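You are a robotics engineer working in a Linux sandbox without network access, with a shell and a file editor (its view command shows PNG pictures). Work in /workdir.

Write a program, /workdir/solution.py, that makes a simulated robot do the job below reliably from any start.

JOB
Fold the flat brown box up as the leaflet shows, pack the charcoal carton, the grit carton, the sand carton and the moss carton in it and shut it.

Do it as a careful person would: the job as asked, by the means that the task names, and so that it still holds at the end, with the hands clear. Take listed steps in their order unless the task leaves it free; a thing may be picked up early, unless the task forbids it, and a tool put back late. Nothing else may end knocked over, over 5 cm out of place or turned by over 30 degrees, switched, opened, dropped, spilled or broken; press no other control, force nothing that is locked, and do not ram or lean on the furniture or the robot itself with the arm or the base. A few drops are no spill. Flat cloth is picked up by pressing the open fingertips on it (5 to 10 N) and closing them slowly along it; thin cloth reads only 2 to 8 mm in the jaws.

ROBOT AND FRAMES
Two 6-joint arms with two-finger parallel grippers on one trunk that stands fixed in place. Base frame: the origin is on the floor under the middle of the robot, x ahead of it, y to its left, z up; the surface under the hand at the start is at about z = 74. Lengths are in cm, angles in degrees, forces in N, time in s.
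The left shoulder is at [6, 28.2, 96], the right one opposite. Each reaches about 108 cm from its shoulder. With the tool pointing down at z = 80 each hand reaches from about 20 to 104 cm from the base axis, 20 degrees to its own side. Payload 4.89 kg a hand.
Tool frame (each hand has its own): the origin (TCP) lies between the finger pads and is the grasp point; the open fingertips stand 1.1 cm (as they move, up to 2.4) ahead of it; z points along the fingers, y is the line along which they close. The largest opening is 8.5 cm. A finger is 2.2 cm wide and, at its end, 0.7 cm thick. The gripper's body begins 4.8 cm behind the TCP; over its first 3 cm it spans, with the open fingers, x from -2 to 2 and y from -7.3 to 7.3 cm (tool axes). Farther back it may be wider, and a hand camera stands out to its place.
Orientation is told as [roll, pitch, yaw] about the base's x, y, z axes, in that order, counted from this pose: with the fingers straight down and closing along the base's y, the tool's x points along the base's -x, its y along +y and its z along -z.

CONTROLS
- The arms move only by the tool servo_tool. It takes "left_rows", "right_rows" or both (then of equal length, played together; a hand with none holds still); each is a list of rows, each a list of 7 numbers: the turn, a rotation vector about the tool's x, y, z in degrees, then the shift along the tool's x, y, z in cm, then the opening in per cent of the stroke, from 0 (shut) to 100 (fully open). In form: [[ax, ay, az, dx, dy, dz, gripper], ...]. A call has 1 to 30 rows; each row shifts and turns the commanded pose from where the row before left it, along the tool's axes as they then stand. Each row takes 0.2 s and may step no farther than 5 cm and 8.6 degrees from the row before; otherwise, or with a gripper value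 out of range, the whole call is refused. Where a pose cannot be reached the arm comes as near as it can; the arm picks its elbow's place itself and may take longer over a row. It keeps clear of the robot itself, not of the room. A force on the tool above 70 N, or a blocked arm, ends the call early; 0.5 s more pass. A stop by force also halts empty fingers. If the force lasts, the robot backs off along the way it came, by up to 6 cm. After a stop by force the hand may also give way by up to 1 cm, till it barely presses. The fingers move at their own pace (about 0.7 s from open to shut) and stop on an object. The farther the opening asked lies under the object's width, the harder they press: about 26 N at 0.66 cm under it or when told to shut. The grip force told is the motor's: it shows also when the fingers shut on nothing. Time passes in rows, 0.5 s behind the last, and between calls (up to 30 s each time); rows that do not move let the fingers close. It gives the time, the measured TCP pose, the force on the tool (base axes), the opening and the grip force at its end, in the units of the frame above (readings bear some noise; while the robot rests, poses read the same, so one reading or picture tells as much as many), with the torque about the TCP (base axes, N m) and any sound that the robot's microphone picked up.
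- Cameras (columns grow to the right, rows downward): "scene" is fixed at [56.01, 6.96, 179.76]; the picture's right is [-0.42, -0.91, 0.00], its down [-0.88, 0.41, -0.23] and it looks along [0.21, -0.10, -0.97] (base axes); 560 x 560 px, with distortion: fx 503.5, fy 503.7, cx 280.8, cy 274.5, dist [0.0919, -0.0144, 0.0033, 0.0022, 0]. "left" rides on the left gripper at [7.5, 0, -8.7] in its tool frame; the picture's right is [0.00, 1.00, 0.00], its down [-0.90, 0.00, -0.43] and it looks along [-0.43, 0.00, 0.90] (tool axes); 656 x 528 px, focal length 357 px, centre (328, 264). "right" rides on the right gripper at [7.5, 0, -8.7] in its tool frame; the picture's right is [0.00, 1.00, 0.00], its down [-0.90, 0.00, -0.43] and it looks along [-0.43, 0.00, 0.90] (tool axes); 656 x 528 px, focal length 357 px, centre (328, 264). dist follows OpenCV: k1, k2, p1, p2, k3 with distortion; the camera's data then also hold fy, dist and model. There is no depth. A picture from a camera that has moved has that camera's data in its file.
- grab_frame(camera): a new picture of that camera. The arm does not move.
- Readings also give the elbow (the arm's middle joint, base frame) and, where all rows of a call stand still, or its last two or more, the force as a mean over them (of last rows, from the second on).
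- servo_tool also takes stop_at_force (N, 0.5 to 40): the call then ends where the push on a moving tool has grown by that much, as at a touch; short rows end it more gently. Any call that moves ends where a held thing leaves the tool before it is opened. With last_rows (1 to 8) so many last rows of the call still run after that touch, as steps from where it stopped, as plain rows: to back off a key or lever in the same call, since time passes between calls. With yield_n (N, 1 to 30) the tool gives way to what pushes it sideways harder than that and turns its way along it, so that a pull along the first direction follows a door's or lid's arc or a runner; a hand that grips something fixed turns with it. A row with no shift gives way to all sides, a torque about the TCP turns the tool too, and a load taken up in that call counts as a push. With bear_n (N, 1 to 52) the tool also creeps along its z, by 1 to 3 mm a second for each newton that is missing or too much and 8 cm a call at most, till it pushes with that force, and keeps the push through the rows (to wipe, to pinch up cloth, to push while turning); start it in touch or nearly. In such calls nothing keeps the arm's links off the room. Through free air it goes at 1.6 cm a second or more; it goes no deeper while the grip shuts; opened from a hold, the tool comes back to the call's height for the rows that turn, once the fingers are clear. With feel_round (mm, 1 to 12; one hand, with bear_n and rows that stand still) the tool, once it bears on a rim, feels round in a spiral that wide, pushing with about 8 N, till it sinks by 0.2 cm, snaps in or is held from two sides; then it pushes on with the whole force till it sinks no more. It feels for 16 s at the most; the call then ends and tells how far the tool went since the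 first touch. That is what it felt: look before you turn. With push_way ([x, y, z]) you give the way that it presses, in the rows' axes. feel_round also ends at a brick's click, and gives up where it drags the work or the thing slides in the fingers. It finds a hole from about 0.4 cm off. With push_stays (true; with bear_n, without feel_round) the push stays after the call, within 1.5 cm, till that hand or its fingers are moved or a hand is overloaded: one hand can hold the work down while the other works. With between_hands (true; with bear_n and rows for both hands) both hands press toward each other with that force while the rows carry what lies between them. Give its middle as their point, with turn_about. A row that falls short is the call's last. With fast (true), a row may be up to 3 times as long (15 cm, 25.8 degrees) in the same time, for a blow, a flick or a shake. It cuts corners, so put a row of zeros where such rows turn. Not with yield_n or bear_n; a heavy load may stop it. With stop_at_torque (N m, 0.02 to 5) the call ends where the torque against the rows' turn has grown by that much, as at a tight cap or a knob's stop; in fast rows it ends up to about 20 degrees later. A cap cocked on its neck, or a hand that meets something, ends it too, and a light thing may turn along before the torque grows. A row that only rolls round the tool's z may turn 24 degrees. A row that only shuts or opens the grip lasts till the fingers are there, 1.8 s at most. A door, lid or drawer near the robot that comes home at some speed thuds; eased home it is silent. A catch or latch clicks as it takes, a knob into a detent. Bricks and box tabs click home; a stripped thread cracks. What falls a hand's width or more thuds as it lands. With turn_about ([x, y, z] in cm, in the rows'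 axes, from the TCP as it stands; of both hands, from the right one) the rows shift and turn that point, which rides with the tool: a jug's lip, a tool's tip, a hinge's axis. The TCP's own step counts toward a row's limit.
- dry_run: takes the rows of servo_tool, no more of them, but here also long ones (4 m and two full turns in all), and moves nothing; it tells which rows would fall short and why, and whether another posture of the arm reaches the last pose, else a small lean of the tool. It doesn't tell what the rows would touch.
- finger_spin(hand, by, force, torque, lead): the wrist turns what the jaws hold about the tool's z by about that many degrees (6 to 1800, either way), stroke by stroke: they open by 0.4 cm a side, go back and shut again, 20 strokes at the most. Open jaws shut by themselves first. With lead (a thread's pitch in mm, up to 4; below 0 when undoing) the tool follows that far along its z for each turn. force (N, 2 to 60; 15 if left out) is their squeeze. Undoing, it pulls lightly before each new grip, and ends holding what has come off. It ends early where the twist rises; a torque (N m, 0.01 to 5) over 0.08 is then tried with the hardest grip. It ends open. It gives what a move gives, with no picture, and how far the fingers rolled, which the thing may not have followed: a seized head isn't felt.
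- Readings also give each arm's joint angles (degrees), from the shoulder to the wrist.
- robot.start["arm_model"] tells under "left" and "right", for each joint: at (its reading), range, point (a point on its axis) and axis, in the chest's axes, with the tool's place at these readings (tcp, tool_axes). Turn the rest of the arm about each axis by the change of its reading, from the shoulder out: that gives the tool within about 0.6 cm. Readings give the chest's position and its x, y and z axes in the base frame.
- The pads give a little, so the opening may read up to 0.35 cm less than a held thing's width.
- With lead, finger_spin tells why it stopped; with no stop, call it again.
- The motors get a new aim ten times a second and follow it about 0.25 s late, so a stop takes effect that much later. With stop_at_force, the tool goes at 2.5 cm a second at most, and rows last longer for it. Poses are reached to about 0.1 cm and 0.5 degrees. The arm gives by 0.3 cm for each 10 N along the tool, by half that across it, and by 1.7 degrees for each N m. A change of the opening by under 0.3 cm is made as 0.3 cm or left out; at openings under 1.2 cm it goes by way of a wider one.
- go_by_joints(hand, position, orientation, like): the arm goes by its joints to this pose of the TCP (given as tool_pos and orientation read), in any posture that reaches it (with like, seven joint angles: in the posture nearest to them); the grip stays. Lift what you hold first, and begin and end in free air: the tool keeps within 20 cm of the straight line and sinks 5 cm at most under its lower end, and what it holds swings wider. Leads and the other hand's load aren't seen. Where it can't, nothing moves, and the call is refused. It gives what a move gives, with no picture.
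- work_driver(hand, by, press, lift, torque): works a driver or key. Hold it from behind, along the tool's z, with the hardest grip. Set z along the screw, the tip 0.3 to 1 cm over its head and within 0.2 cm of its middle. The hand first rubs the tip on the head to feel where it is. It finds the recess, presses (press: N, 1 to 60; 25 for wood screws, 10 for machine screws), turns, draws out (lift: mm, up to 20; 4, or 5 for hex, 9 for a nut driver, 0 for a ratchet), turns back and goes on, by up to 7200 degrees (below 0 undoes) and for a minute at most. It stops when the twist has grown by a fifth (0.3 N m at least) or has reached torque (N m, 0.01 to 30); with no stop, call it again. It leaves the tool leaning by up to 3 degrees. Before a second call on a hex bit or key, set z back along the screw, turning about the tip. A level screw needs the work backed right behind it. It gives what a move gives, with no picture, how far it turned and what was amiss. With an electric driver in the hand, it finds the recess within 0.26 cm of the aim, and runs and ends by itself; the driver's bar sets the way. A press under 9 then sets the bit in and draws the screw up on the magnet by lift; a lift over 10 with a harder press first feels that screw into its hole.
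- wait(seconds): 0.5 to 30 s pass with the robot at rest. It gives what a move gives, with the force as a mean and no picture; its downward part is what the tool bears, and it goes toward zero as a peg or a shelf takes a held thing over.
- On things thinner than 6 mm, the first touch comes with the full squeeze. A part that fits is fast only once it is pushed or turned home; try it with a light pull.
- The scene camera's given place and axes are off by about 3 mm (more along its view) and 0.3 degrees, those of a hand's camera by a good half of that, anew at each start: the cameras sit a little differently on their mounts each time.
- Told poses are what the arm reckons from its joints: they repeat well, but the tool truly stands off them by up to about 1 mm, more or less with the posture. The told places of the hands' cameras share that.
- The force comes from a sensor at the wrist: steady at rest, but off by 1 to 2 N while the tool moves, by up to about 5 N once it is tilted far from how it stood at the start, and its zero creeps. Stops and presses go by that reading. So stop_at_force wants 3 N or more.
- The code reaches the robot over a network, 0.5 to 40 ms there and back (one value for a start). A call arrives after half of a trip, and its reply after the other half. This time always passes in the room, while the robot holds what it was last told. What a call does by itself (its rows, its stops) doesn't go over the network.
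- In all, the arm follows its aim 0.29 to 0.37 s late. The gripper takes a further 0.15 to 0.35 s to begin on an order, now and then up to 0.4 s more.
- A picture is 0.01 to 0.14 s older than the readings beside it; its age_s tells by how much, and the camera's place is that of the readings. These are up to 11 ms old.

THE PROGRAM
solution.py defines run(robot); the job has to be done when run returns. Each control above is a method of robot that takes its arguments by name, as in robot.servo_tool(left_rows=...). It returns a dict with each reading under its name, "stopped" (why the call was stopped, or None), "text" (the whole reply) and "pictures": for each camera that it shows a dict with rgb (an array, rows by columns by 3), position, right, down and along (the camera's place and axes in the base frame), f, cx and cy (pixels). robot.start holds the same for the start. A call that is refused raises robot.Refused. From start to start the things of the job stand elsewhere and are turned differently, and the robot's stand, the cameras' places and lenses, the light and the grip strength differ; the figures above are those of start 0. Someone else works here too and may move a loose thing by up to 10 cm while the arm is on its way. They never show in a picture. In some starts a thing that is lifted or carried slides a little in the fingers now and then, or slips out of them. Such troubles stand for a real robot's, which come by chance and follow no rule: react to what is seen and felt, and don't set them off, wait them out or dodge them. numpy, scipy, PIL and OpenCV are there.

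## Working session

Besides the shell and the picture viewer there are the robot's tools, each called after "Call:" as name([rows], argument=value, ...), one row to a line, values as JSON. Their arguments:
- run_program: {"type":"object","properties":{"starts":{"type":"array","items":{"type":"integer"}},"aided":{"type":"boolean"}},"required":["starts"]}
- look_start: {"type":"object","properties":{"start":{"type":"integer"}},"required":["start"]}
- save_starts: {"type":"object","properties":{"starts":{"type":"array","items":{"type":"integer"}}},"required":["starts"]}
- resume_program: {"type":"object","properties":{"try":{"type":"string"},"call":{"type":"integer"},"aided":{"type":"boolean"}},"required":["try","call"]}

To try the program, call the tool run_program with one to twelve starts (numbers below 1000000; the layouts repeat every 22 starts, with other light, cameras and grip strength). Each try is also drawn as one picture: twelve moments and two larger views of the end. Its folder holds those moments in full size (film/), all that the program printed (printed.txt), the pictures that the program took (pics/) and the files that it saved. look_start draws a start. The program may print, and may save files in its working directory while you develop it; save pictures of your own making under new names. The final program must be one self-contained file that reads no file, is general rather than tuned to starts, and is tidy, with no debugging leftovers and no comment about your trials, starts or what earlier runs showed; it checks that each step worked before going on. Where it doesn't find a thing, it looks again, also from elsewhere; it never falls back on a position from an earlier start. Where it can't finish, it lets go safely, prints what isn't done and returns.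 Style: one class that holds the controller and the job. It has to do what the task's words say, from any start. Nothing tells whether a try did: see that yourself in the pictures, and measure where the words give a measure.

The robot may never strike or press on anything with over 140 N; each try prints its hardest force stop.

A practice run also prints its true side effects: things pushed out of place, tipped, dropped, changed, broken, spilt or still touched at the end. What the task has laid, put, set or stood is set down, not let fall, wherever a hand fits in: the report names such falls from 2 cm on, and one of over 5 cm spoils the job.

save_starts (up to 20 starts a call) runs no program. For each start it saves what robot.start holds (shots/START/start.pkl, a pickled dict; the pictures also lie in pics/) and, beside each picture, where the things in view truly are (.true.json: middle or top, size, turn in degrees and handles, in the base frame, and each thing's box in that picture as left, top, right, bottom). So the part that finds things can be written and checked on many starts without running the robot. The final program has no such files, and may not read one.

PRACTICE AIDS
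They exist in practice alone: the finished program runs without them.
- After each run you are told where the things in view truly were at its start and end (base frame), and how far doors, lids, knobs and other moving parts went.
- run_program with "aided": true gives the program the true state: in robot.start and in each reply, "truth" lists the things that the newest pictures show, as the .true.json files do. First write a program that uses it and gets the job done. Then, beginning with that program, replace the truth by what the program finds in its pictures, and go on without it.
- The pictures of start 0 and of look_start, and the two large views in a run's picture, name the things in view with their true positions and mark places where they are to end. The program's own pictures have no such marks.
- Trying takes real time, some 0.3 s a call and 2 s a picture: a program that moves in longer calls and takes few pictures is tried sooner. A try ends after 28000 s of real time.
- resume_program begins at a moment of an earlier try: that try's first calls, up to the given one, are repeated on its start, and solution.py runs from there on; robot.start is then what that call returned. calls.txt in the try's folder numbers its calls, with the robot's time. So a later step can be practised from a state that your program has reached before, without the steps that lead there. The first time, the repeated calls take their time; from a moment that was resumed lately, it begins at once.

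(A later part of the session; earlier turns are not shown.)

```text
truly, at the start (base frame, cm): flat brown box middle [76.5, -12.6, 74.2], turned -164.0 degrees; charcoal carton middle [69.4, 27.1, 75.0], turned 163.0 degrees; flat brown box inside top [76.6, -12.8, 74.3], turned -164.0 degrees; grit carton middle [75.4, 13.1, 75.0], turned 120.0 degrees; sand carton middle [95.3, 8.2, 75.0], turned -163.0 degrees; moss carton middle [102.7, 16.0, 75.0], turned -178.0 degrees; corner post middle [81.8, 36.5, 81.9], turned -90.0 degrees; corner post middle [86.4, 36.5, 81.9], turned -90.0 degrees; finial middle [72.8, 33.4, 75.4], turned -90.0 degrees; finial middle [68.2, 33.4, 75.4], turned -90.0 degrees; finial middle [72.8, 38.0, 75.4], turned -90.0 degrees; finial middle [68.2, 38.0, 75.4], turned -90.0 degrees; corner post middle [91.0, 36.5, 81.9], turned -90.0 degrees; flat brown box right side middle [65.6, -15.6, 74.2], turned to -0.0 degrees (shut 90.0, open 0.0); flat brown box right back ear middle [68.7, -26.5, 74.2], turned to -0.0 degrees (shut 90.0, open 0.0); post holder middle [88.7, 36.5, 75.1], turned -90.0 degrees
truly, at the end (base frame, cm): flat brown box middle [70.5, -5.9, 74.1], turned -180.0 degrees; flat brown box lid middle [70.5, -6.6, 79.6], turned to 91.3 degrees (shut 90.0, open 0.0); flat brown box wall top middle [70.4, 2.5, 79.5], turned to 89.7 degrees (shut 90.0, open 0.0); flat brown box right lid wing middle [62.3, -6.3, 77.6], turned to 89.4 degrees (shut 90.0, open 0.0); flat brown box right side middle [61.8, -5.9, 76.8], turned to 89.7 degrees (shut 90.0, open 0.0); flat brown box lid flap middle [70.4, 1.6, 77.6], turned to 88.2 degrees (shut 90.0, open 0.0); flat brown box back wall middle [70.5, -14.7, 76.8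], turned to 87.5 degrees (shut 90.0, open 0.0); flat brown box right back ear middle [64.8, -14.3, 76.8], turned to 89.5 degrees (shut 90.0, open 0.0); flat brown box left lid wing middle [78.7, -6.2, 77.6], turned to 90.7 degrees (shut 90.0, open 0.0); flat brown box inner wall middle [70.4, 2.1, 76.8], turned to 89.6 degrees (shut 90.0, open 0.0); flat brown box front wall middle [70.4, 2.8, 76.8], turned to 89.5 degrees (shut 90.0, open 0.0); flat brown box right front ear middle [64.7, 2.4, 76.8], turned to 89.6 degrees (shut 90.0, open 0.0); flat brown box left side middle [79.1, -5.8, 76.8], turned to 89.8 degrees (shut 90.0, open 0.0); finial middle [68.2, 33.4, 75.4], turned -90.0 degrees
truly, parts that move: flat brown box right side turns from 90 (shut) to 0 (open) degrees: -0 at the start, -0.4 to 161.3 on the way, 89.7 at the end; flat brown box right back ear turns from 90 (shut) to 0 (open) degrees: -0 at the start, -78.8 to 166.8 on the way, 89.5 at the end; flat brown box right lid wing turns from 90 (shut) to 0 (open) degrees: -0 at the start, -0 to 166.5 on the way, 89.4 at the end; flat brown box inner wall turns from 90 (shut) to 0 (open) degrees: 0 at the start, 0 to 99.4 on the way, 89.6 at the end; flat brown box lid turns from 90 (shut) to 0 (open) degrees: 0.1 at the start, -2.3 to 91.8 on the way, 91.3 at the end; flat brown box wall top turns from 90 (shut) to 0 (open) degrees: -0 at the start, -0 to 98.2 on the way, 89.7 at the end; flat brown box front wall turns from 90 (shut) to 0 (open) degrees: 0 at the start, 0 to 90.7 on the way, 89.5 at the end; flat brown box left front ear turns from 90 (shut) to 0 (open) degrees: 0 at the start, -78.8 to 165.6 on the way, 89.6 at the end
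The box is folded, packed and shut.

start 1119: the program ran to its end; ended at 553 s after 269 calls; force stops 1, the hardest at 70 N; side effects: none; picture: runs/083_start1119/film.png
truly, at the start (base frame, cm): flat brown box middle [84.6, -5.8, 74.2], turned 158.0 degrees; charcoal carton middle [64.1, 4.2, 75.0], turned 83.0 degrees; flat brown box inside top [84.6, -6.0, 74.3], turned 158.0 degrees; grit carton middle [76.2, 22.7, 75.0], turned -15.0 degrees; sand carton middle [93.7, 24.8, 75.0], turned 40.0 degrees; moss carton middle [66.7, 25.7, 75.0], turned -156.0 degrees; finial middle [68.2, 43.4, 75.4], turned -90.0 degrees; flat brown box right lid wing middle [66.9, -22.9, 74.1], turned to -0.0 degrees (shut 90.0, open 0.0); finial middle [68.2, 48.0, 75.4], turned -90.0 degrees; finial middle [72.8, 43.4, 75.4], turned -90.0 degrees; flat brown box right back ear middle [70.0, -12.1, 74.2], turned to -0.0 degrees (shut 90.0, open 0.0); finial middle [72.8, 48.0, 75.4], turned -90.0 degrees; corner post middle [81.8, 46.5, 81.9], turned -90.0 degrees; flat brown box lid middle [76.5, -26.4, 74.1], turned to 0.1 degrees (shut 90.0, open 0.0); flat brown box lid flap middle [72.7, -36.0, 74.1], turned to -0.0 degrees (shut 90.0, open 0.0); corner post middle [86.4, 46.5, 81.9], turned -90.0 degrees
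truly, at the end (base frame, cm): flat brown box middle [70.2, 1.2, 74.1], turned 180.0 degrees; flat brown box lid middle [70.2, 0.5, 79.6], turned to 91.6 degrees (shut 90.0, open 0.0); flat brown box wall top middle [70.2, 9.6, 79.5], turned to 86.3 degrees (shut 90.0, open 0.0); flat brown box right lid wing middle [62.0, 0.9, 77.5], turned to 90.9 degrees (shut 90.0, open 0.0); flat brown box right side middle [61.5, 1.3, 76.8], turned to 89.7 degrees (shut 90.0, open 0.0); flat brown box lid flap middle [70.2, 8.8, 77.5], turned to 88.0 degrees (shut 90.0, open 0.0); flat brown box back wall middle [70.2, -7.5, 76.8], turned to 87.6 degrees (shut 90.0, open 0.0); flat brown box right back ear middle [64.4, -7.1, 76.8], turned to 89.5 degrees (shut 90.0, open 0.0); flat brown box left lid wing middle [78.3, 0.9, 77.5], turned to 92.4 degrees (shut 90.0, open 0.0); flat brown box inner wall middle [70.2, 9.2, 76.9], turned to 92.9 degrees (shut 90.0, open 0.0); flat brown box front wall middle [70.2, 9.9, 76.8], turned to 89.5 degrees (shut 90.0, open 0.0); flat brown box right front ear middle [64.5, 9.6, 76.8], turned to 89.6 degrees (shut 90.0, open 0.0); flat brown box left side middle [78.8, 1.2, 76.8], turned to 89.7 degrees (shut 90.0, open 0.0)
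truly, parts that move: flat brown box right lid wing turns from 90 (shut) to 0 (open) degrees: -0 at the start, -0.1 to 169.4 on the way, 90.9 at the end; flat brown box right back ear turns from 90 (shut) to 0 (open) degrees: -0 at the start, -78.2 to 167.1 on the way, 89.5 at the end; flat brown box lid turns from 90 (shut) to 0 (open) degrees: 0.1 at the start, -3.1 to 92.1 on the way, 91.6 at the end; flat brown box lid flap turns from 90 (shut) to 0 (open) degrees: -0 at the start, -0 to 156.4 on the way, 88 at the end; flat brown box right front ear turns from 90 (shut) to 0 (open) degrees: 0 at the start, -78.3 to 163.5 on the way, 89.6 at the end; flat brown box right side turns from 90 (shut) to 0 (open) degrees: -0 at the start, -0.6 to 160.9 on the way, 89.7 at the end; flat brown box left lid wing turns from 90 (shut) to 0 (open) degrees: -0 at the start, -0 to 171.7 on the way, 92.4 at the end; flat brown box front wall turns from 90 (shut) to 0 (open) degrees: 0 at the start, 0 to 90.7 on the way, 89.5 at the end
Setback: the right hand was held up (stopped in row 5 (left hand): the force on the tool passed its limit at 70 N (the readings are from after the stop); the commanded pose is now the measured one).
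The box is folded, packed and shut.

start 1123: the program ran to its end; ended at 499 s after 236 calls; force stops 0; side effects: none; picture: runs/083_start1123/film.png
truly, at the start (base frame, cm): flat brown box middle [73.1, -14.1, 74.1], turned -170.0 degrees; charcoal carton middle [69.2, 13.2, 75.0], turned -4.0 degrees; flat brown box inside top [73.1, -14.2, 74.3], turned -170.0 degrees; grit carton middle [81.9, 13.0, 75.0], turned 149.0 degrees; sand carton middle [68.2, 25.5, 75.0], turned -3.0 degrees; moss carton middle [100.3, 4.1, 75.0], turned -60.0 degrees; corner post middle [81.8, 36.5, 81.9], turned -90.0 degrees; finial middle [68.2, 38.0, 75.4], turned -90.0 degrees; finial middle [68.2, 33.4, 75.4], turned -90.0 degrees; flat brown box right back ear middle [63.9, -27.1, 74.1], turned to 0.0 degrees (shut 90.0, open 0.0); finial middle [72.8, 38.0, 75.4], turned -90.0 degrees; finial middle [72.8, 33.4, 75.4], turned -90.0 degrees; corner post middle [86.4, 36.5, 81.9], turned -90.0 degrees; flat brown box right side middle [61.9, -16.0, 74.1], turned to 0.0 degrees (shut 90.0, open 0.0); flat brown box back wall middle [75.0, -25.2, 74.1], turned to -0.0 degrees (shut 90.0, open 0.0); flat brown box right lid wing middle [66.8, -38.0, 74.1], turned to 0.0 degrees (shut 90.0, open 0.0)
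truly, at the end (base frame, cm): flat brown box middle [69.5, -7.2, 74.1], turned -179.0 degrees; flat brown box lid middle [69.5, -7.9, 79.5], turned to 91.7 degrees (shut 90.0, open 0.0); flat brown box wall top middle [69.4, 1.2, 79.5], turned to 87.7 degrees (shut 90.0, open 0.0); flat brown box right lid wing middle [61.3, -7.6, 77.5], turned to 89.5 degrees (shut 90.0, open 0.0); flat brown box right side middle [60.9, -7.2, 76.8], turned to 90.0 degrees (shut 90.0, open 0.0); flat brown box lid flap middle [69.4, 0.4, 77.4], turned to 87.9 degrees (shut 90.0, open 0.0); flat brown box back wall middle [69.6, -15.9, 76.8], turned to 87.6 degrees (shut 90.0, open 0.0); flat brown box right back ear middle [63.9, -15.6, 76.8], turned to 89.5 degrees (shut 90.0, open 0.0); flat brown box left lid wing middle [77.7, -7.4, 77.5], turned to 91.2 degrees (shut 90.0, open 0.0); flat brown box inner wall middle [69.4, 0.8, 76.9], turned to 91.5 degrees (shut 90.0, open 0.0); flat brown box front wall middle [69.4, 1.5, 76.8], turned to 89.5 degrees (shut 90.0, open 0.0); flat brown box right front ear middle [63.7, 1.1, 76.8], turned to 89.6 degrees (shut 90.0, open 0.0); flat brown box left side middle [78.1, -7.1, 76.8], turned to 90.3 degrees (shut 90.0, open 0.0); leaflet middle [112.3, -25.7, 87.3], turned -74.0 degrees
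truly, parts that move: flat brown box right back ear turns from 90 (shut) to 0 (open) degrees: 0 at the start, -78.9 to 166.5 on the way, 89.5 at the end; flat brown box right side turns from 90 (shut) to 0 (open) degrees: 0 at the start, -1.1 to 161.2 on the way, 90 at the end; flat brown box back wall turns from 90 (shut) to 0 (open) degrees: -0 at the start, -0.2 to 91 on the way, 87.6 at the end; flat brown box right lid wing turns from 90 (shut) to 0 (open) degrees: 0 at the start, 0 to 166.7 on the way, 89.5 at the end; flat brown box lid turns from 90 (shut) to 0 (open) degrees: 0 at the start, -1.6 to 91.9 on the way, 91.7 at the end; flat brown box inner wall turns from 90 (shut) to 0 (open) degrees: -0 at the start, -0 to 109.5 on the way, 91.5 at the end; flat brown box wall top turns from 90 (shut) to 0 (open) degrees: -0 at the start, -0 to 98 on the way, 87.7 at the end; flat brown box lid flap turns from 90 (shut) to 0 (open) degrees: 0 at the start, 0 to 152.6 on the way, 87.9 at the end
The box is folded, packed and shut.
```

```bash
cd /workdir; ls; ls dev; ls runs/083_start1111 runs/083_start1111/pics | head -100; cat runs/083_start1111/printed.txt
```

```text
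__pycache__
dev
pics
runs
shots
solution.py
start0
a.png
allmock.sh
b.png
bak12
bak13
cl.sh
common.py
cov.py
cov2.py
cov3.py
cr.py
cset.pkl
cset.py
ct.pkl
ct.py
ctr.py
data.py
dbg.py
e.py
ed.py
far.py
final_v1.py
final_v2.py
head1.txt
head2.txt
head3.txt
jumps.py
kin.py
last.sh
leaf.png
m0.png
m1.png
m2.png
m3.png
mk.sh
mock.py
mock2.py
mont.py
old
p1.py
p2.py
p3.py
p4.py
p5.py
p6.py
p7.py
r.png
res.py
show.py
sm.sh
t.py
tab.py
vt.py
x1.py
x2.py
x3.py
x3h.txt
x3t.txt
xx.sh
runs/083_start1111:
calls.txt
film
film.png
pics
printed.txt
solution.py

runs/083_start1111/pics:
000_left.json
000_left.png
000_right.json
000_right.png
000_scene.json
000_scene.png
002_left.json
002_left.png
003_right.json
003_right.png
004_scene.json
004_scene.png
007_left.json
007_left.png
008_right.json
008_right.png
009_scene.json
009_scene.png
012_left.json
012_left.png
013_right.json
013_right.png
014_scene.json
014_scene.png
017_left.json
017_left.png
018_right.json
018_right.png
020_left.json
020_left.png
021_right.json
021_right.png
024_left.json
024_left.png
035_left.json
035_left.png
036_right.json
036_right.png
037_scene.json
037_scene.png
042_left.json
042_left.png
043_right.json
043_right.png
044_scene.json
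044_scene.png
050_right.json
050_right.png
051_scene.json
051_scene.png
078_right.json
078_right.png
088_right.json
088_right.png
095_left.json
095_left.png
096_scene.json
096_scene.png
106_left.json
106_left.png
142_right.json
142_right.png
143_scene.json
143_scene.png
148_left.json
148_left.png
149_scene.json
149_scene.png
161_right.json
161_right.png
162_scene.json
162_scene.png
168_right.json
168_right.png
169_scene.json
169_scene.png
197_right.json
197_right.png
201_left.json
201_left.png
202_right.json
202_right.png
203_scene.json
203_scene.png
205_left.json
205_left.png
215_left.json
215_left.png
216_right.json
216_right.png
217_scene.json
Setback: the charcoal carton could not be laid in the box.
Setback: the charcoal carton could not be laid in the box.
Setback: the charcoal carton could not be laid in the box.
Setback: the charcoal carton could not be laid in the box.
Not done: packing the cartons, shutting the lid.
```

```bash
cd /workdir; cat dev/p1.py dev/p2.py
```

```text
"""Fold the flat brown box as its leaflet shows, pack the four cartons in it and shut it.

Places on the box are given in the box frame: the origin lies on the table under the middle of
the box's floor, u points away from the robot, v from the lid to the front wall and z up.
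Lengths are in cm, angles in degrees and forces in N.
"""
from itertools import product

import cv2
import numpy as np
from scipy.optimize import linear_sum_assignment
from scipy.spatial.transform import Rotation

TABLE = 74.0
UP = np.array([0.0, 0.0, 1.0])
FRONT, BACK = (0, 1), (0, -1)
HANDS = ("left", "right")
CAMERAS = ("left", "right", "scene")
TOOL_DOWN = np.diag([-1.0, 1.0, -1.0])
STROKE = 8.5
STAY = [(None, None, None)]
SHOULDER = {"left": (6.0, 42.0, 96.0), "right": (6.0, -42.0, 96.0)}
# Balls round a hand's camera, finger links, body and wrist: (middle in the tool frame, radius).
HAND_PARTS = [((8, 0, -9.7), 2.5), ((0, 5.5, -7), 2), ((0, -5.5, -7), 2),
              ((-4, 0, -10), 2), ((0, 0, -14), 4.3), ((0, 0, -25), 4.5)]

# The top view that pictures are resampled to: rows run along x, columns along y.
CELL = 0.25
GRID = np.stack(np.meshgrid(np.arange(50, 116, CELL), np.arange(-78, 52, CELL), indexing="ij"), -1)

CARTON = np.array([6.2, 4.4, 2.1])
# Each carton's colour as (blueness, greenness), and its place in the box, in packing order.
CARTON_COLOUR = {"charcoal": (0.0, 0.0), "grit": (1.1, 0.05), "sand": (-1.8, 0.75), "moss": (0.0, 0.75)}
CARTON_SLOT = {"charcoal": (3.3, -3.8), "grit": (-3.3, -3.8), "sand": (3.3, 3.3), "moss": (-3.3, 3.3)}

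# Each panel: the panel it hangs on, the way it points when flat, and its corners as
# (distance that way, place along the crease). The first corner lies on the crease.
CARD, FLUTE = 0.3, 0.76
SIDE = [(8.65, -8.35), (13.95, -8.35), (13.95, 8.35), (8.65, 8.35)]
EAR = np.array([(8.35, 8.95), (14.2, 8.95), (14.2, 12.75), (12.25, 13.8), (8.35, 13.8)])
WALL = [(8.65, -8.7), (13.95, -8.7), (13.95, 8.7), (8.65, 8.7)]
WING = [(8.25, -14.6), (11.2, -16.4), (12.7, -19.7), (12.7, -27.9), (8.25, -29.5)]
PANELS = {
    "floor": (None, FRONT, [(-8.65, -8.65), (8.65, -8.65), (8.65, 8.65), (-8.65, 8.65)]),
    "near side": ("floor", (-1, 0), SIDE),
    "far side": ("floor", (1, 0), SIDE),
    "near back ear": ("near side", BACK, EAR * (1, -1)),
    "far back ear": ("far side", BACK, EAR),
    "near front ear": ("near side", FRONT, EAR * (1, -1)),
    "far front ear": ("far side", FRONT, EAR),
    "front wall": ("floor", FRONT, WALL),
    "wall top": ("front wall", FRONT, [(13.95, -8.4), (14.65, -8.3), (14.65, 8.3), (13.95, 8.4)]),
    "inner wall": ("wall top", FRONT, [(14.65, -8.3), (19.7, -8.1), (19.7, 8.1), (14.65, 8.3)]),
    "back wall": ("floor", BACK, WALL),
    "lid": ("back wall", BACK, [(13.95, -8.25), (30.25, -8.25), (30.25, 8.25), (13.95, 8.25)]),
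    "near wing": ("lid", (-1, 0), WING),
    "far wing": ("lid", (1, 0), WING),
    "flap": ("lid", BACK, [(30.25, -7.7), (34.75, -6.5), (34.75, 6.5), (30.25, 7.7)]),
}
PINCH = -4.5
COVER = ("back wall", "lid", "near wing", "far wing", "flap")
TRAY = tuple(name for name in PANELS if name not in COVER)


def vec(x, y, z=0.0):
    return np.array([x, y, z], float)


def sin(angle):
    return np.sin(np.radians(angle))


def cos(angle):
    return np.cos(np.radians(angle))


def wrap(angle, period=360):
    return (angle + period / 2) % period - period / 2


def turn(axis, angle):
    """The matrix that turns about a unit axis by an angle."""
    return Rotation.from_rotvec(np.asarray(axis, float) * angle, degrees=True).as_matrix()


def tool(yaw, lean=0, toward=FRONT):
    """Axes of a tool that points down, is turned by yaw and leans its body toward a direction."""
    return turn((-toward[1], toward[0], 0), lean) @ turn(UP, yaw) @ TOOL_DOWN


def heading(axes):
    """The yaw of a tool."""
    return np.degrees(np.arctan2(-axes[0, 1], axes[1, 1]))


def placed(points, place):
    """Points of a thing that stands on the table at place = (x, y, yaw), in the base frame."""
    return np.asarray(points, float) @ turn(UP, place[2]).T + (place[0], place[1], TABLE)


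def apart(a, b):
    """The distance between two places on the table."""
    return np.hypot(a[0] - b[0], a[1] - b[1])


def block(u, v, z=(0.0,)):
    """All points with these coordinates, such as the corners of a block."""
    return np.array([(a, b, c) for a in u for b in v for c in z], float)


CARTON_SOLID = block((-0.5, 0.5), (-0.5, 0.5), (0, 1)) * CARTON
# The ways to hold the card down: the hand, its spot and its axes, and from where the other hand looks on.
HOLDS = {
    "floor from the front": ("left", (0, 2), tool(-90, 38), (0, -22, 24), tool(90)),
    "floor from the back": ("right", (0, -3.5), tool(90, 35, BACK), (1, 18, 20), tool(0)),
    "back wall": ("right", (0, -13), tool(90, 30, BACK), (0, 10, 20), tool(0)),
    "lid": ("left", (0, -21.5), tool(0, 42), (0, -33, 20), tool(90)),
}
# Where the fingers work round the front of the flat blank, in the box frame.
FINGER_ROOM = [block((-18, 18), (-10, 16.5)), block((-9.5, 9.5), (0, 21)), block((-3, 3), (0, 24))]


class BoxPacker:
    """The arms' controller, the eyes and the job."""

    # ------------------------------------------------------------------ seeing

    def look(self, *cameras):
        """New pictures, analysed and corrected for how their cameras sit."""
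        pictures = [self.analyse(self.robot.grab_frame(camera=c)["pictures"][c], c) for c in cameras]
        return [self.remount(p, self.mount_error[p["camera"]]) for p in pictures]

    @staticmethod
    def remount(picture, error):
        """The picture with its camera shifted along, and turned about, the camera's own axes."""
        axes = np.array([picture["right"], picture["down"], picture["along"]], float)
        right, down, along = axes @ turn(error[3:] @ axes, 1).T
        return dict(picture, position=picture["position"] + error[:3] @ axes, right=right, down=down, along=along)

    def analyse(self, picture, camera):
        """Add layers to a picture: which pixels are clear of the fingers, card or mat, and their colours."""
        rgb = cv2.GaussianBlur(np.asarray(picture["rgb"], np.float32), (0, 0), 0.7) + 4
        red, green, blue = np.moveaxis(np.log(rgb), -1, 0)
        blueness, greenness, bright = blue - red, green - (red + blue) / 2, rgb.max(-1)
        clear = np.pad(np.ones_like(bright[3:-3, 3:-3]), 3)
        if camera in HANDS:
            rows, columns = np.indices(bright.shape)
            below = (rows - picture["cy"]) / picture["f"] - 0.18 + 0.043 * self.tip_length(self.width(camera))
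            aside = abs(columns - picture["cx"]) / picture["f"] - self.width(camera) / 28 + 0.02
            clear[(below > 0.45) | ((below > 0) & (aside > 0) & (aside < 0.16 + 1.6 * below))] = 0
        mat = (blueness > 0.07) & (blueness < 0.7) & (abs(greenness - 0.06) < 0.15) & (bright > 40) & (clear > 0)
        if mat.any():
            # The mat tells the camera's colour cast, and how much a bright exposure has washed the colours out.
            gain = np.interp(np.median(bright[mat]), (110, 200), (1, 1.8))
            blueness = 0.3 + gain * (blueness - np.median(blueness[mat]))
            greenness = 0.06 + gain * (greenness - np.median(greenness[mat]))
        warmth = np.clip(-(blueness + 0.08) / 0.4, -1, 1) * (greenness < 0.3) * (bright > 24)
        return dict(picture, camera=camera, smooth=rgb, clear=clear, warmth=(warmth * clear).astype(np.float32),
                    mat=(mat & (abs(blueness - 0.35) < 0.2)).astype(np.float32),
                    colour=np.dstack([blueness, greenness]))

    @staticmethod
    def project(picture, points):
        """Pixels and depths of points of the base frame."""
        axes = np.array([picture["right"], picture["down"], picture["along"]], float)
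        x, y, depth = np.moveaxis((points - np.asarray(picture["position"], float)) @ axes.T, -1, 0)
        x, y = x / np.maximum(depth, 0.5), y / np.maximum(depth, 0.5)
        if picture.get("dist") is not None:
            k1, k2, p1, p2, k3 = picture["dist"]
            r = np.minimum(x * x + y * y, 1.5)
            k = 1 + k1 * r + k2 * r ** 2 + k3 * r ** 3
            x, y = x * k + 2 * p1 * x * y + p2 * (r + 2 * x * x), y * k + 2 * p2 * x * y + p1 * (r + 2 * y * y)
        pixels = np.stack([picture["cx"] + picture["f"] * x, picture["cy"] + picture.get("fy", picture["f"]) * y], -1)
        return pixels.astype(np.float32), depth

    @staticmethod
    def sample(layer, pixels):
        pixels = pixels.astype(np.float32)
        return cv2.remap(layer, pixels[..., 0], pixels[..., 1], cv2.INTER_LINEAR)

    def top_view(self, picture, layer):
        points = np.dstack([GRID, np.full(GRID.shape[:2], TABLE)])
        return self.sample(picture[layer], self.project(picture, points)[0])

    @staticmethod
    def footprint(solids):
        """The cells of the top view that convex solids cover."""
        cover = np.zeros(GRID.shape[:2], np.uint8)
        for solid in solids:
            corners = np.round((solid[:, :2] - GRID[0, 0]) / CELL).astype(np.int32)
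            cv2.fillConvexPoly(cover, cv2.convexHull(corners[:, ::-1].copy()), 1)
        return cover

    def outline(self, picture, solids):
        """Points along the outline that convex solids show in a picture, and its outward normals."""
        cover = np.zeros(picture["clear"].shape, np.uint8)
        points, normals = [np.zeros((0, 3))], [np.zeros((0, 2))]
        for solid in solids:
            pixels, depth = self.project(picture, solid)
            if depth.min() < 2:
                return points[0], normals[0]
            hull = cv2.convexHull(pixels, returnPoints=False)[:, 0]
            cv2.fillConvexPoly(cover, np.round(pixels[hull]).astype(np.int32), 1)
            for a, b in zip(hull, np.roll(hull, -1)):
                count = int(np.linalg.norm(solid[b] - solid[a]) / 0.45)
                along = pixels[b] - pixels[a]
                if count > 2 and np.linalg.norm(along) > 5:
                    points.append(np.linspace(solid[a], solid[b], count + 1)[1:-1])
                    normals.append(np.tile((along[1], -along[0]) / np.linalg.norm(along), (count - 1, 1)))
        points, normals = np.vstack(points), np.vstack(normals)
        if not len(points):
            return points, normals
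        beside = (self.project(picture, points)[0] + 2.5 * normals)[None]
        keep = (self.sample(cover, beside)[0] == 0) & (self.sample(picture["clear"], beside)[0] > 0.9)
        return points[keep], normals[keep]

    def edges(self, picture, solids, reach):
        """Where card gives way to mat within reach of the solids' outline.

        Gives the points that have such an edge, their normals and the edges' offsets in pixels.
        """
        points, normals = self.outline(picture, solids)
        if not len(points):
            return points, normals, np.zeros(0)
        pixels, depth = self.project(picture, points)
        span = int(np.clip(reach * picture["f"] / np.median(depth), 2, 30))
        steps = np.arange(-span - 4, span + 4.1, 0.5)
        profile = self.sample(picture["warmth"], pixels[:, None] + steps[:, None] * normals[:, None])
        windows = np.lib.stride_tricks.sliding_window_view(profile, 17, axis=1)
        inside, outside = windows[..., :6].mean(-1), windows[..., -6:].mean(-1)
        fall = windows[..., 4:8].mean(-1) - windows[..., 9:13].mean(-1)
        score = fall * (inside > 0.35) * (outside < -0.55) * (1 - 0.3 * abs(steps[8:-8]) / span)
        offset, found = steps[8:-8][score.argmax(1)], score.max(1) > 0.4
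        across = offset[:, None] + np.arange(-3, 3.1, 0.5)
        colours = self.sample(picture["smooth"], pixels[:, None] + across[..., None] * normals[:, None])
        colours -= 0.8 * colours.mean(-1, keepdims=True)
        slope = np.maximum(np.einsum("nkc,nc->nk", np.diff(colours, axis=1), colours[:, -1] - colours[:, 0]), 1e-3) ** 2
        offset = offset + slope @ np.arange(-2.75, 2.8, 0.5) / slope.sum(1)
        return points[found], normals[found], offset[found]

    def misfit(self, picture, solids, place, reach):
        """How far the box's outline lies off a picture's edges, point by point.

        Also gives how that changes with the box's place and with the camera's, and each point's weight.
        """
        points, normals, offset = self.edges(picture, [placed(s, place) for s in solids], reach)
        pixels, depth = self.project(picture, points)
        scale = picture["f"] / depth
        axes = [picture["right"], picture["down"], picture["along"]]
        ways = [vec(1, 0), vec(0, 1), np.radians(np.cross(UP, points - vec(*place[:2])))]
        ways += [-axis for axis in axes] + [np.radians(np.cross(points - picture["position"], axis)) for axis in axes]
        shifts = [self.project(picture, points + 0.1 * way)[0] - pixels for way in ways]
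        slope = [(shift * normals).sum(1) / 0.1 / scale for shift in shifts]
        return offset / scale, np.stack(slope, 1), np.minimum(scale / 9, 1) ** 3

    @staticmethod
    def solve(miss, slope, weight, reach, stiffness):
        """The change that best removes the misses, with little heed to those that stand out."""
        change = np.zeros(len(stiffness))
        for tolerance in np.geomspace(reach, 0.15, 6):
            trust = weight / (1 + ((miss - slope @ change) / tolerance) ** 2) ** 2
            change = np.linalg.solve((slope.T * trust) @ slope + np.diag(stiffness), slope.T @ (trust * miss))
        return change

    def fit_box(self, pictures, solids, place):
        """Move the box's place till its outline lies on the pictures' edges. Also gives how many points agree."""
        for reach in (2, 1, 0.5):
            miss, slope, weight = map(np.concatenate, zip(*[self.misfit(p, solids, place, reach) for p in pictures]))
            change = self.solve(miss, slope[:, :3], weight, reach, (0.02, 0.02, 1e-4))
            place = place + change
        return place, int((abs(miss - slope[:, :3] @ change) < 0.3).sum())

    def calibrate(self, pictures):
        """Work out how the cameras really sit on their mounts, from several views of the box at rest."""
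        solids, parts = list(self.panels(self.creases).values()), []
        for picture in pictures:
            miss, slope, weight = self.misfit(picture, solids, self.box, 1.2)
            mounts = [slope[:, 3:] * (camera == picture["camera"]) for camera in CAMERAS]
            parts.append((miss, np.hstack([slope[:, :3], *mounts]), weight))
        change = self.solve(*map(np.concatenate, zip(*parts)), 1.5, [1e-4] * 3 + [0.7] * 12 + [0.2] * 6)
        self.box = self.box + change[:3]
        for camera, error in zip(CAMERAS, change[3:].reshape(3, 6)):
            self.mount_error[camera] = self.mount_error[camera] + error

    @staticmethod
    def panels(angles):
        """The corners of each panel in the box frame, with the creases bent by these angles."""
        frames, solids = {None: (np.eye(3), np.zeros(3))}, {}
        for name, (parent, way, corners) in PANELS.items():
            out = vec(*way)
            crease = out * corners[0][0] + UP * CARD / 2
            bend = turn(np.cross(out, UP), angles.get(name, 0))
            axes, origin = frames[parent]
            axes, origin = frames[name] = axes @ bend, origin + axes @ (crease - bend @ crease)
            flat = [out * d + abs(np.cross(out, UP)) * s + UP * z for z in (0, CARD) for d, s in corners]
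            solids[name] = np.array(flat) @ axes.T + origin
        return solids

    def search_box(self, pictures, solids, guess, yaws):
        """The place at which the box's shape covers the most card and has the most mat around it."""
        on_mat = GRID[..., 0] > self.mat_near + 0.5
        views = [self.top_view(p, "warmth") for p in pictures]
        views = [(view * (abs(view) > 0.6) * on_mat)[::2, ::2].astype(np.float32) for view in views]
        anchor = np.round((guess[:2] - GRID[0, 0]) / CELL / 2).astype(int)
        best = (-np.inf, guess)
        for yaw in yaws:
            score = 0
            for picture, view in zip(pictures, views):
                eye = np.asarray(picture["position"], float)
                rays = [placed(s, (*guess[:2], yaw)) - eye for s in solids]
                shape = self.footprint([eye + r * (TABLE - eye[2]) / np.minimum(r[:, 2:], -3) for r in rays])[::2, ::2]
                kernel = 3.0 * shape - 2.0 * cv2.dilate(shape, np.ones((9, 9), np.uint8))
                score = score + cv2.filter2D(view, -1, kernel, anchor=(int(anchor[1]), int(anchor[0])),
                                             borderType=cv2.BORDER_CONSTANT)
            if score.max() > best[0]:
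                best = (score.max(), np.array([*GRID[::2, ::2][np.unravel_index(score.argmax(), score.shape)], yaw]))
        return best[1]

    def measure_mat(self, pictures):
        """Find the mat's near and left edges. Tells whether enough of it is in view."""
        mat = np.max([self.top_view(p, "mat") for p in pictures], 0) > 0.5
        mat = cv2.morphologyEx(mat.astype(np.uint8), cv2.MORPH_OPEN, np.ones((5, 5), np.uint8))
        _, labels, stats, _ = cv2.connectedComponentsWithStats(mat)
        mat = mat * (stats[labels, cv2.CC_STAT_AREA] * CELL ** 2 > 300)
        rows, columns = np.flatnonzero(mat.sum(1) * CELL > 15), np.flatnonzero(mat.sum(0) * CELL > 15)
        if not len(rows) or not len(columns):
            return False
        self.mat_near, self.mat_left = GRID[rows[0], 0, 0], GRID[0, columns[-1], 1]
        return True

    def stands(self, picture, name):
        """Whether a folded panel stands square: the flutes of its cut top edge show where they should.

        The flap's edge runs along the flutes, so it is told by the mat that shows where it lay.
        """
        if name == "flap":
            bed = placed(block(np.arange(-4, 6), (-34.3, -33.8, -33.3)), self.box)
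            return self.sample(picture["warmth"], self.project(picture, bed)[0][None]).mean() < -0.3
        solid = self.panels({**self.creases, "back wall": 0})[name]
        start, end = solid[solid[:, 2] > solid[:, 2].max() - 0.01].reshape(2, 2, 3).mean(0)
        way, along = (end - start) / apart(start, end), np.arange(0, min(apart(start, end), 8), 0.08)
        beside = start + block(*[np.arange(-1.4, 1.5, 0.1)] * 2)[..., None] * np.cross(UP, way)
        lines = np.linspace(beside[:, 0], beside[:, 1] + along[-1] * way, len(along), axis=1)
        shade = np.log(20 + self.sample(picture["smooth"][..., 0], self.project(picture, placed(lines, self.box))[0]))
        window = np.hanning(len(along)) / np.hanning(len(along)).sum()
        shade = shade - (shade @ window)[:, None]
        ripple = abs((shade * window) @ np.exp(2j * np.pi * along / FLUTE))
        return (ripple / np.sqrt(shade ** 2 @ window + 0.003)).max() > 0.4

    def lid_tilt(self, pictures):
        """How far the lid stands open: the tilt at which its print looks the same in two pictures."""
        tilts, likeness = np.arange(-4, 40, 0.5), []
        u, along = np.meshgrid(np.arange(-6.5, 6.6, 0.15), np.arange(6, 15, 0.15))
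        for tilt in tilts:
            points = placed(np.dstack([u, along * cos(tilt) - 8.65, along * sin(tilt) + 5.6]), self.box)
            views = [self.sample(p["smooth"][..., 0], self.project(p, points)[0]) for p in pictures]
            a, b = (view - cv2.GaussianBlur(view, (0, 0), 5) for view in views)
            likeness.append((a * b).sum() / (np.linalg.norm(a) * np.linalg.norm(b) + 1))
        return tilts[np.argmax(likeness)] if max(likeness) > 0.4 else 90

    def blot(self, picture, solids):
        """The picture with the places where the solids show marked as not clear."""
        clear = picture["clear"].copy()
        for solid in solids:
            pixels, depth = self.project(picture, solid)
            if depth.min() > 2:
                cv2.fillConvexPoly(clear, np.round(cv2.convexHull(pixels)).astype(np.int32), 0)
        return dict(picture, clear=clear)

    def rims(self, picture, spots, cell):
        """For a level grid of spots, how clear an edge runs along each side of a carton's outline round them."""
        pixels = self.project(picture, spots)[0]
        patch = np.log(20 + self.sample(picture["smooth"], pixels))
        along, across = (np.einsum("ijc,ijc->ij", slope, slope) for slope in np.gradient(patch, cell, axis=(0, 1)))
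        grain = (along - across) / (along + across + 0.15) * (self.sample(picture["clear"], pixels) > 0.99)
        sides = []
        for axis, sign in ((0, 1), (1, -1)):
            strip = [int(length / cell) | 1 for length in (CARTON[1 - axis] - 0.6, 0.35)]
            edge = cv2.blur(sign * grain, tuple(strip[::sign]))
            sides.append([np.roll(edge, way * round((CARTON[axis] / 2 - 0.1) / cell), axis) for way in (-1, 1)])
        return np.array(sides)

    def carton_scores(self, picture, place, reach, cell):
        """Spots round a place, and how well the picture's edges fit a carton at each that is turned as the place is."""
        steps = np.arange(-reach - 4, reach + 4, cell)
        grid = np.concatenate(np.meshgrid(steps, steps, CARD * self.in_box(place), indexing="ij"), -1)
        spots, eye = placed(grid, place), (picture["position"] - vec(*place[:2])) @ turn(UP, place[2])
        top, foot = (self.rims(picture, spots + z * UP, cell) for z in (CARTON[2], 0))
        sides = [*top[0], *top[1]] + [np.where(eye[axis] > grid[..., axis], *foot[axis]) for axis in (0, 1)]
        inner = (slice(round(4 / cell), -round(4 / cell)),) * 2
        return spots[inner][..., :2], (0.7 * np.mean(sides, 0) + 0.3 * np.min(sides, 0))[inner]

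    def fit_carton(self, picture, place):
        """The exact place of a carton near a place, its colour and how clearly it shows; None if none is there."""
        fits = []
        for yaw in place[2] + np.arange(-12, 13, 1.5):
            spots, score = self.carton_scores(picture, (*place[:2], yaw), 1.5, 0.1)
            fits.append((score.max(), (*spots.reshape(-1, 2)[score.argmax()], yaw)))
        clarity, place = max(fits)
        body = placed(block(np.linspace(-2.7, 2.7, 12), np.linspace(-1.8, 1.8, 9), (0.3, 1.2, 2.1)), place)
        pixels = self.project(picture, body)[0][None]
        white = self.sample(picture["smooth"], pixels).min(-1)
        colour = np.median(self.sample(picture["colour"], pixels)[white <= np.percentile(white, 30)], 0)
        like_card, off_mat = colour[0] < -0.25 and colour[1] < 0.2, place[1] > self.mat_left + 7
        return (np.array(place), colour, clarity) if clarity > (0.65 if like_card or off_mat else 0.5) else None

    def spot_cartons(self, picture):
        """The carton-shaped things on or by the mat in one picture, as fit_carton gives them."""
        low, high, peaks = np.array([self.mat_near - 2, self.box[1] - 26]), np.array([112, self.mat_left + 12]), []
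        middle, half = (low + high) / 2, (high - low) / 2
        for yaw in range(-90, 90, 9):
            spots, score = self.carton_scores(picture, (*middle, yaw), np.linalg.norm(half), 0.22)
            in_bounds = (abs(spots - middle) < half).all(-1)
            keep = (score == cv2.dilate(score, np.ones((15, 15)))) & (score > 0.3) & in_bounds
            peaks += [(value, (*spot, yaw)) for value, spot in zip(score[keep], spots[keep])]
        peaks.sort(reverse=True)
        places = [place for i, (_, place) in enumerate(peaks) if all(apart(place, other) > 3 for _, other in peaks[:i])]
        return list(filter(None, (self.fit_carton(picture, place) for place in places[:8])))
```

```bash
cd /workdir; cat dev/p4.py dev/p5.py
```

```text
    def survey(self, round_=0):
        """Pictures of the whole mat with both hands high above it, from other places in later rounds."""
        x, left = [(74, 20), (66, 32), (78, 10), (60, 22)][round_ % 4]
        spots = [self.within_reach(hand, vec(x, self.box[1] + y, 114), tool(0)) for hand, y in zip(HANDS, (left, -26))]
        self.go_both(*[self.over(hand, (spot, tool(0), STROKE), 14) + STAY for hand, spot in zip(HANDS, spots)])
        return self.look(*CAMERAS)

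    def see_box(self, pictures, spread=10):
        """Update the box's place by its flat panels, or by the finished tray. Tells whether it was found."""
        solids = self.panels(self.creases)
        if self.pressing == "lid":
            solids = self.panels({**self.creases, "back wall": 0})
            solids = {name: solids[name] for name in COVER}
        marks = [solid for name, solid in solids.items() if solid[:, 2].max() < 1 or self.clicks and name in TRAY]
        walls = [placed(solid, self.box) for solid in solids.values() if solid[:, 2].max() > 1 and not self.clicks]
        rough = self.search_box(pictures, solids.values(), self.box, self.box[2] + np.arange(-spread, spread + 1, 5))
        starts = [self.box] if self.creases and apart(rough, self.box) > 12 else [self.box, rough]
        pictures = [self.blot(picture, walls) for picture in pictures]
        place, agree = max((self.fit_box(pictures, marks, start) for start in starts), key=lambda fit: fit[1])
        if agree >= 45:
            self.box = place
        return agree >= 45

    def see_cartons(self, pictures):
        """Update the cartons' places from the hands' pictures, naming them by colour. Tells whether all were found."""
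        sightings = [carton for p in pictures if p["camera"] in HANDS for carton in self.spot_cartons(p)]
        found = []
        for place, colour, _ in sorted(sightings, key=lambda carton: -carton[2]):
            if len(found) < len(CARTON_COLOUR) and all(apart(place, other) > 3.5 for other, _ in found):
                found.append((place, colour))
        if len(found) < len(CARTON_COLOUR):
            return False
        cost = [[(colour - hue) ** 2 @ (1, 4) for _, colour in found] for hue in CARTON_COLOUR.values()]
        self.cartons = {name: found[i][0] for name, i in zip(CARTON_COLOUR, linear_sum_assignment(cost)[1])}
        return True

    def find_things(self, first_round=0):
        """Find the box and every carton, looking from more and more places. Gives the pictures that it took."""
        taken = []
        for round_ in range(first_round, first_round + 5):
            pictures = self.survey(round_)
            taken += pictures
            if self.mat_near is None and not self.measure_mat(pictures[:2]):
                continue
            under_lid = "lid" in self.creases
            if self.see_box(pictures, spread=15 if self.creases else 50) and (under_lid or self.see_cartons(taken)):
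                return taken
        raise RuntimeError("the box and the cartons were not all found")

    def get_bearings(self):
        """Find everything, then view the blank with the wrists turned both ways to true the cameras."""
        pictures = self.find_things()
        for yaw in (-40, 95):
            self.go_both(*[[(vec(71, self.box[1] + y, 101), tool(side * yaw), 0.0)] + STAY
                           for y, side in ((20, -1), (-20, 1))])
            pictures += self.look(*HANDS)
        self.calibrate(pictures)
        x = self.mat_near + 7
        left_hand_limit = -22 + 0.7 * max(0, x - 69)
        self.bench = np.array([x, max(self.box[1] - 3, left_hand_limit), 0])

    # ------------------------------------------------------------------ handling cartons

    def in_box(self, place):
        return bool(abs(self.to_box(vec(*place[:2]))[:2]).max() < 8.65)

    def slot(self, name):
        """The place that a carton is to have in the box."""
        return np.array([*placed(vec(*CARTON_SLOT[name]), self.box)[:2], self.box[2] + 90])

    def room(self, solids):
        """Each cell's distance from the nearest of the solids."""
        return cv2.distanceTransform(1 - self.footprint(solids), cv2.DIST_L2, 5) * CELL

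    def grasp_position(self, place, axes, span):
        """Where the TCP is while the fingers hold a carton that lies at a place. With no span they rest on its top."""
        point = vec(*place[:2], TABLE + 0.7 + 1.1 * abs(axes[2, 0]) + CARD * self.in_box(place))
        if not span:
            point += vec(*-1.3 * axes[:2, 2], CARTON[2])
        return point - axes[:, 2] * self.tip_length(span)

    def can_work(self, grasp, place, twist=0):
        """Whether a hand reaches a carton so, with its wrist in range and off the lid and the things by the mat."""
        hand, axes, span = grasp
        yaw, axes = heading(axes) + twist, turn(UP, twist) @ axes
        position = self.grasp_position(place, axes, span)
        parts = [(position + axes @ point, radius) for point, radius in HAND_PARTS]
        parts.append((self.forearm_end(hand, position, axes) + vec(0, 2), 4.5))
        return (abs(yaw) < 156
                and min(self.spare_reach(hand, position + rise * UP, axes) for rise in (0, 3)) > 1.1
                and all(z - r > TABLE + 2.8 for (_, _, z), r in parts)
                and all(np.hypot(max(self.mat_left + 10 - y, 0), max(z - TABLE - 16, 0)) > r + 1.3
                        for (_, y, z), r in parts)
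                and (hand == "left" or place[1] < self.box[1] + 18 and axes[2, 2] < -cos(45)))

    def grasps(self, name):
        """The ways to take a carton, each as its cost and (hand, axes, span between the fingers)."""
        place = self.cartons[name]
        walls = [placed(s, self.box) for s in self.panels(self.creases).values() if s[:, 2].min() < 3 < s[:, 2].max()]
        room = self.room(walls + [placed(CARTON_SOLID, p) for p in self.other_cartons(name)])
        options = []
        for hand, quarter, lean in product(HANDS, range(4), range(-48, 49, 2)):
            yaw, span = wrap(place[2] + 90 * quarter), CARTON[1 - quarter % 2]
            axes = tool(yaw, lean, (cos(yaw), sin(yaw)))
            if self.can_work((hand, axes, span), place):
                fingers = placed(block((-1.3, 0, 1.3), (-span / 2 - 1.7, span / 2 + 1.7)), (*place[:2], yaw))
                gap = self.sample(room, (fingers[None, :, 1::-1] - GRID[0, 0, ::-1]) / CELL).min()
                cost = abs(lean) + abs(yaw) / 20 + 25 * (quarter % 2) + 12 * (hand == "right") + 200 * max(0, 0.5 - gap)
                options.append((cost, (hand, axes, span)))
        return sorted(options, key=lambda option: option[0]) or [(0, self.fingertip_grasp(name))]

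    def fingertip_grasp(self, name):
        """A way to put the shut fingertips on a carton that lies too far off to be gripped."""
        for lean, hand, way, yaw in product(range(20, 61, 3), HANDS, range(150, 281, 5), (90, -90, 120, -120, 150)):
            grasp = hand, tool(yaw, lean, (cos(way), sin(way))), 0
            if self.can_work(grasp, self.cartons[name]):
                return grasp
        raise RuntimeError(f"the {name} carton is out of reach")

    def other_cartons(self, name):
        return [place for other, place in self.cartons.items() if other != name]

    def pick(self, name, hand, axes, span):
        """Check from close by that a carton is still there, and grip it. Tells whether it is held."""
        place, opening = self.cartons[name], span + 1.8
        hover = self.within_reach(hand, self.grasp_position(place, axes, span) - 10 * axes[:, 2], axes)
        self.go(hand, self.over(hand, (hover, axes, opening), 18) + STAY)
        seen = self.fit_carton(self.look(hand)[0], place)
        if seen is None or apart(seen[0], place) > 1.5:
            return False
        self.cartons[name] = seen[0]
        axes = turn(UP, seen[0][2] - place[2]) @ axes
        position = self.grasp_position(seen[0], axes, span)
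        self.go(hand, [(position + (5.5 if self.in_box(place) else 2.5) * UP, axes, None)])
        if not self.move(**{hand: [(position, None, None)]}, step=0.5, stop_at_force=7):
            return False
        self.move(**{hand: [(None, None, span - 1.0)] + STAY})
        return abs(self.width(hand) - span + 0.1) < 0.4

    def set_down(self, hand, height):
        """Lower a held carton till it touches something. Tells whether the tool came down to that height."""
        self.move(**{hand: [(vec(*self.aim[hand][0][:2], height - 0.15), None, None)]}, step=0.5, stop_at_force=4)
        return self.pose(hand)[0][2] < height + 1.3

    def carry(self, hand, span, place, goal):
        """Take a held carton to a goal, no higher than it has to be; if it cannot be set down there, bring it back."""
        start, axes = self.aim[hand]
        twist = goal[2] - place[2]
        gate = end = self.grasp_position(goal, turn(UP, twist) @ axes, span)
        if self.in_box(goal) and not self.in_box(place):
            gate = end + (vec(0, 11) if hand == "left" else vec(8, 0))
        track = np.vstack([np.linspace(start, gate, int(max(apart(start, gate) / 3, abs(twist) / 8)) + 2),
                           np.linspace(gate, end, 5)[1:]])
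        twists = np.minimum(np.arange(len(track)) / (len(track) - 5), 1) * twist
        rises = np.interp(abs(self.to_box(track)[:, :2]).max(1), (14.5, 16), (7, 3.2))
        way = [(self.within_reach(hand, p + rise * UP, turn(UP, by) @ axes), turn(UP, by) @ axes, None)
               for p, rise, by in zip(track, rises, twists)]
        down = self.move(**{hand: way}) and self.set_down(hand, end[2])
        if not down and self.width(hand) > span - 0.6:
            self.go(hand, self.over(hand, (start + 3 * UP, axes, None), 7.5))
            self.set_down(hand, start[2])

    def drag(self, hand, axes, place, goal):
        """Slide a carton part of the way to a goal, with the shut fingertips pressed on its top."""
        start = self.grasp_position(place, axes, 0)
        end = start + vec(*(goal - place)[:2]) * min(1, 5 / apart(goal, place))
        self.go(hand, self.over(hand, (start + 0.5 * UP, axes, 0.0), 18) + STAY)
        self.bear(hand, STAY * 4 + [(end, None, None)], 10)
        self.lift_off(hand)

    def let_go(self, hand):
        """Open the fingers a little and lift them away."""
        self.move(**{hand: [(None, None, min(STROKE, max(self.opening[hand], self.width(hand) + 1.1)))] + STAY})
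        position, axes = self.aim[hand]
        self.go(hand, [(position + 3 * UP, None, None), (self.within_reach(hand, position + 7 * UP, axes), None, None)])

    def shift_carton(self, name, grasp, goal):
        """Try once to move a carton. The next look tells where it ended."""
        hand, axes, span = grasp
        lookout = self.aim["right"]
        if hand == "right":
            self.go("left", [(self.aim["left"][0] + vec(0, 14), None, None)])
        if not span:
            self.drag(hand, axes, self.cartons[name], goal)
        elif self.pick(name, hand, axes, span):
            self.carry(hand, span, self.cartons[name], goal)
        self.let_go(hand)
        if hand == "right":
            self.go(hand, self.over(hand, (*lookout, None), 14))

    def free_spot(self, name, grasp, keep_clear):
        """The nearest place on the mat for a carton that is clear of everything and within easy reach."""
        place, shoulder = self.cartons[name], SHOULDER[grasp[0]]
        x, y = GRID[..., 0], GRID[..., 1]
        margin = np.minimum.reduce([self.room(keep_clear) - 5, x - self.mat_near - 3.5, self.mat_left - 1 - y,
                                    self.room([placed(CARTON_SOLID, p) for p in self.other_cartons(name)]) - 6])
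        cost = np.hypot(x - place[0], y - place[1]) + 30 * np.maximum(-margin, 0)
        cost[np.hypot(x - shoulder[0], y - shoulder[1]) > 88] = np.inf
        for cell, twist in product(np.argsort(cost, None)[:5000:20], (0, 30, -30)):
            spot = np.array([x.flat[cell], y.flat[cell], place[2] + twist])
            if margin.flat[cell] > -1.8 and self.can_work(grasp, spot, twist):
                return spot
        raise RuntimeError(f"there is no room to put the {name} carton aside")

    def clear_bench(self):
        """Put aside the cartons that lie where the blank and the fingers are going."""
        for _ in range(10):
            blank = self.panels({}).values()
            swept = [placed(s, p) for p in np.linspace(self.box, self.bench, 12) for s in blank]
            swept += [placed(s, self.bench) for s in FINGER_ROOM]
            cover = self.footprint(swept)
            in_way = [name for name, place in self.cartons.items()
                      if (cover & self.footprint([placed(CARTON_SOLID, place)])).sum() > 12]
            if not in_way:
                return
            name = max(in_way, key=lambda n: self.cartons[n][1])
            _, grasp = self.grasps(name)[0]
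            self.shift_carton(name, grasp, self.free_spot(name, grasp, swept))
            self.find_things()
        raise RuntimeError("the cartons could not be moved out of the blank's way")

    def plan_packing(self, name):
        """The grasp and the goal of a carton's next move: its place in the box, or a handier spot outside."""
        place, slot, options = self.cartons[name], self.slot(name), self.grasps(name)
        (least, easiest), twist = options[0], wrap(slot[2] - place[2], 180)
        for (cost, grasp), by in product(options, (twist, wrap(twist + 180))):
            _, axes, span = grasp
            if cost < least + 40 and span == CARTON[1] and axes[2, 2] < -cos(21) and self.can_work(grasp, slot, by):
                return grasp, np.array([*slot[:2], place[2] + by])
        return easiest, self.free_spot(name, easiest, [placed(block((-12, 12), (-35, 12)), self.box)])

    def unpacked(self):
        """The cartons that do not lie within their places in the box."""
        return [name for name, place in self.cartons.items()
                if (abs(self.to_box(placed(CARTON_SOLID, place))[:, :2] - CARTON_SLOT[name]) > (3.2, 3.8)).any()]

    def pack(self):
        """Lay the cartons in the box, two by two, and look after each move whether they lie right."""
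        moves = dict.fromkeys(CARTON_SLOT, 0)
        self.find_things()
        while self.unpacked():
            name = self.unpacked()[0]
            if moves[name] == 8:
                raise RuntimeError(f"the {name} carton could not be laid in the box")
            self.shift_carton(name, *self.plan_packing(name))
            self.find_things(max(0, moves[name] - 2))
            moves[name] += 1
```

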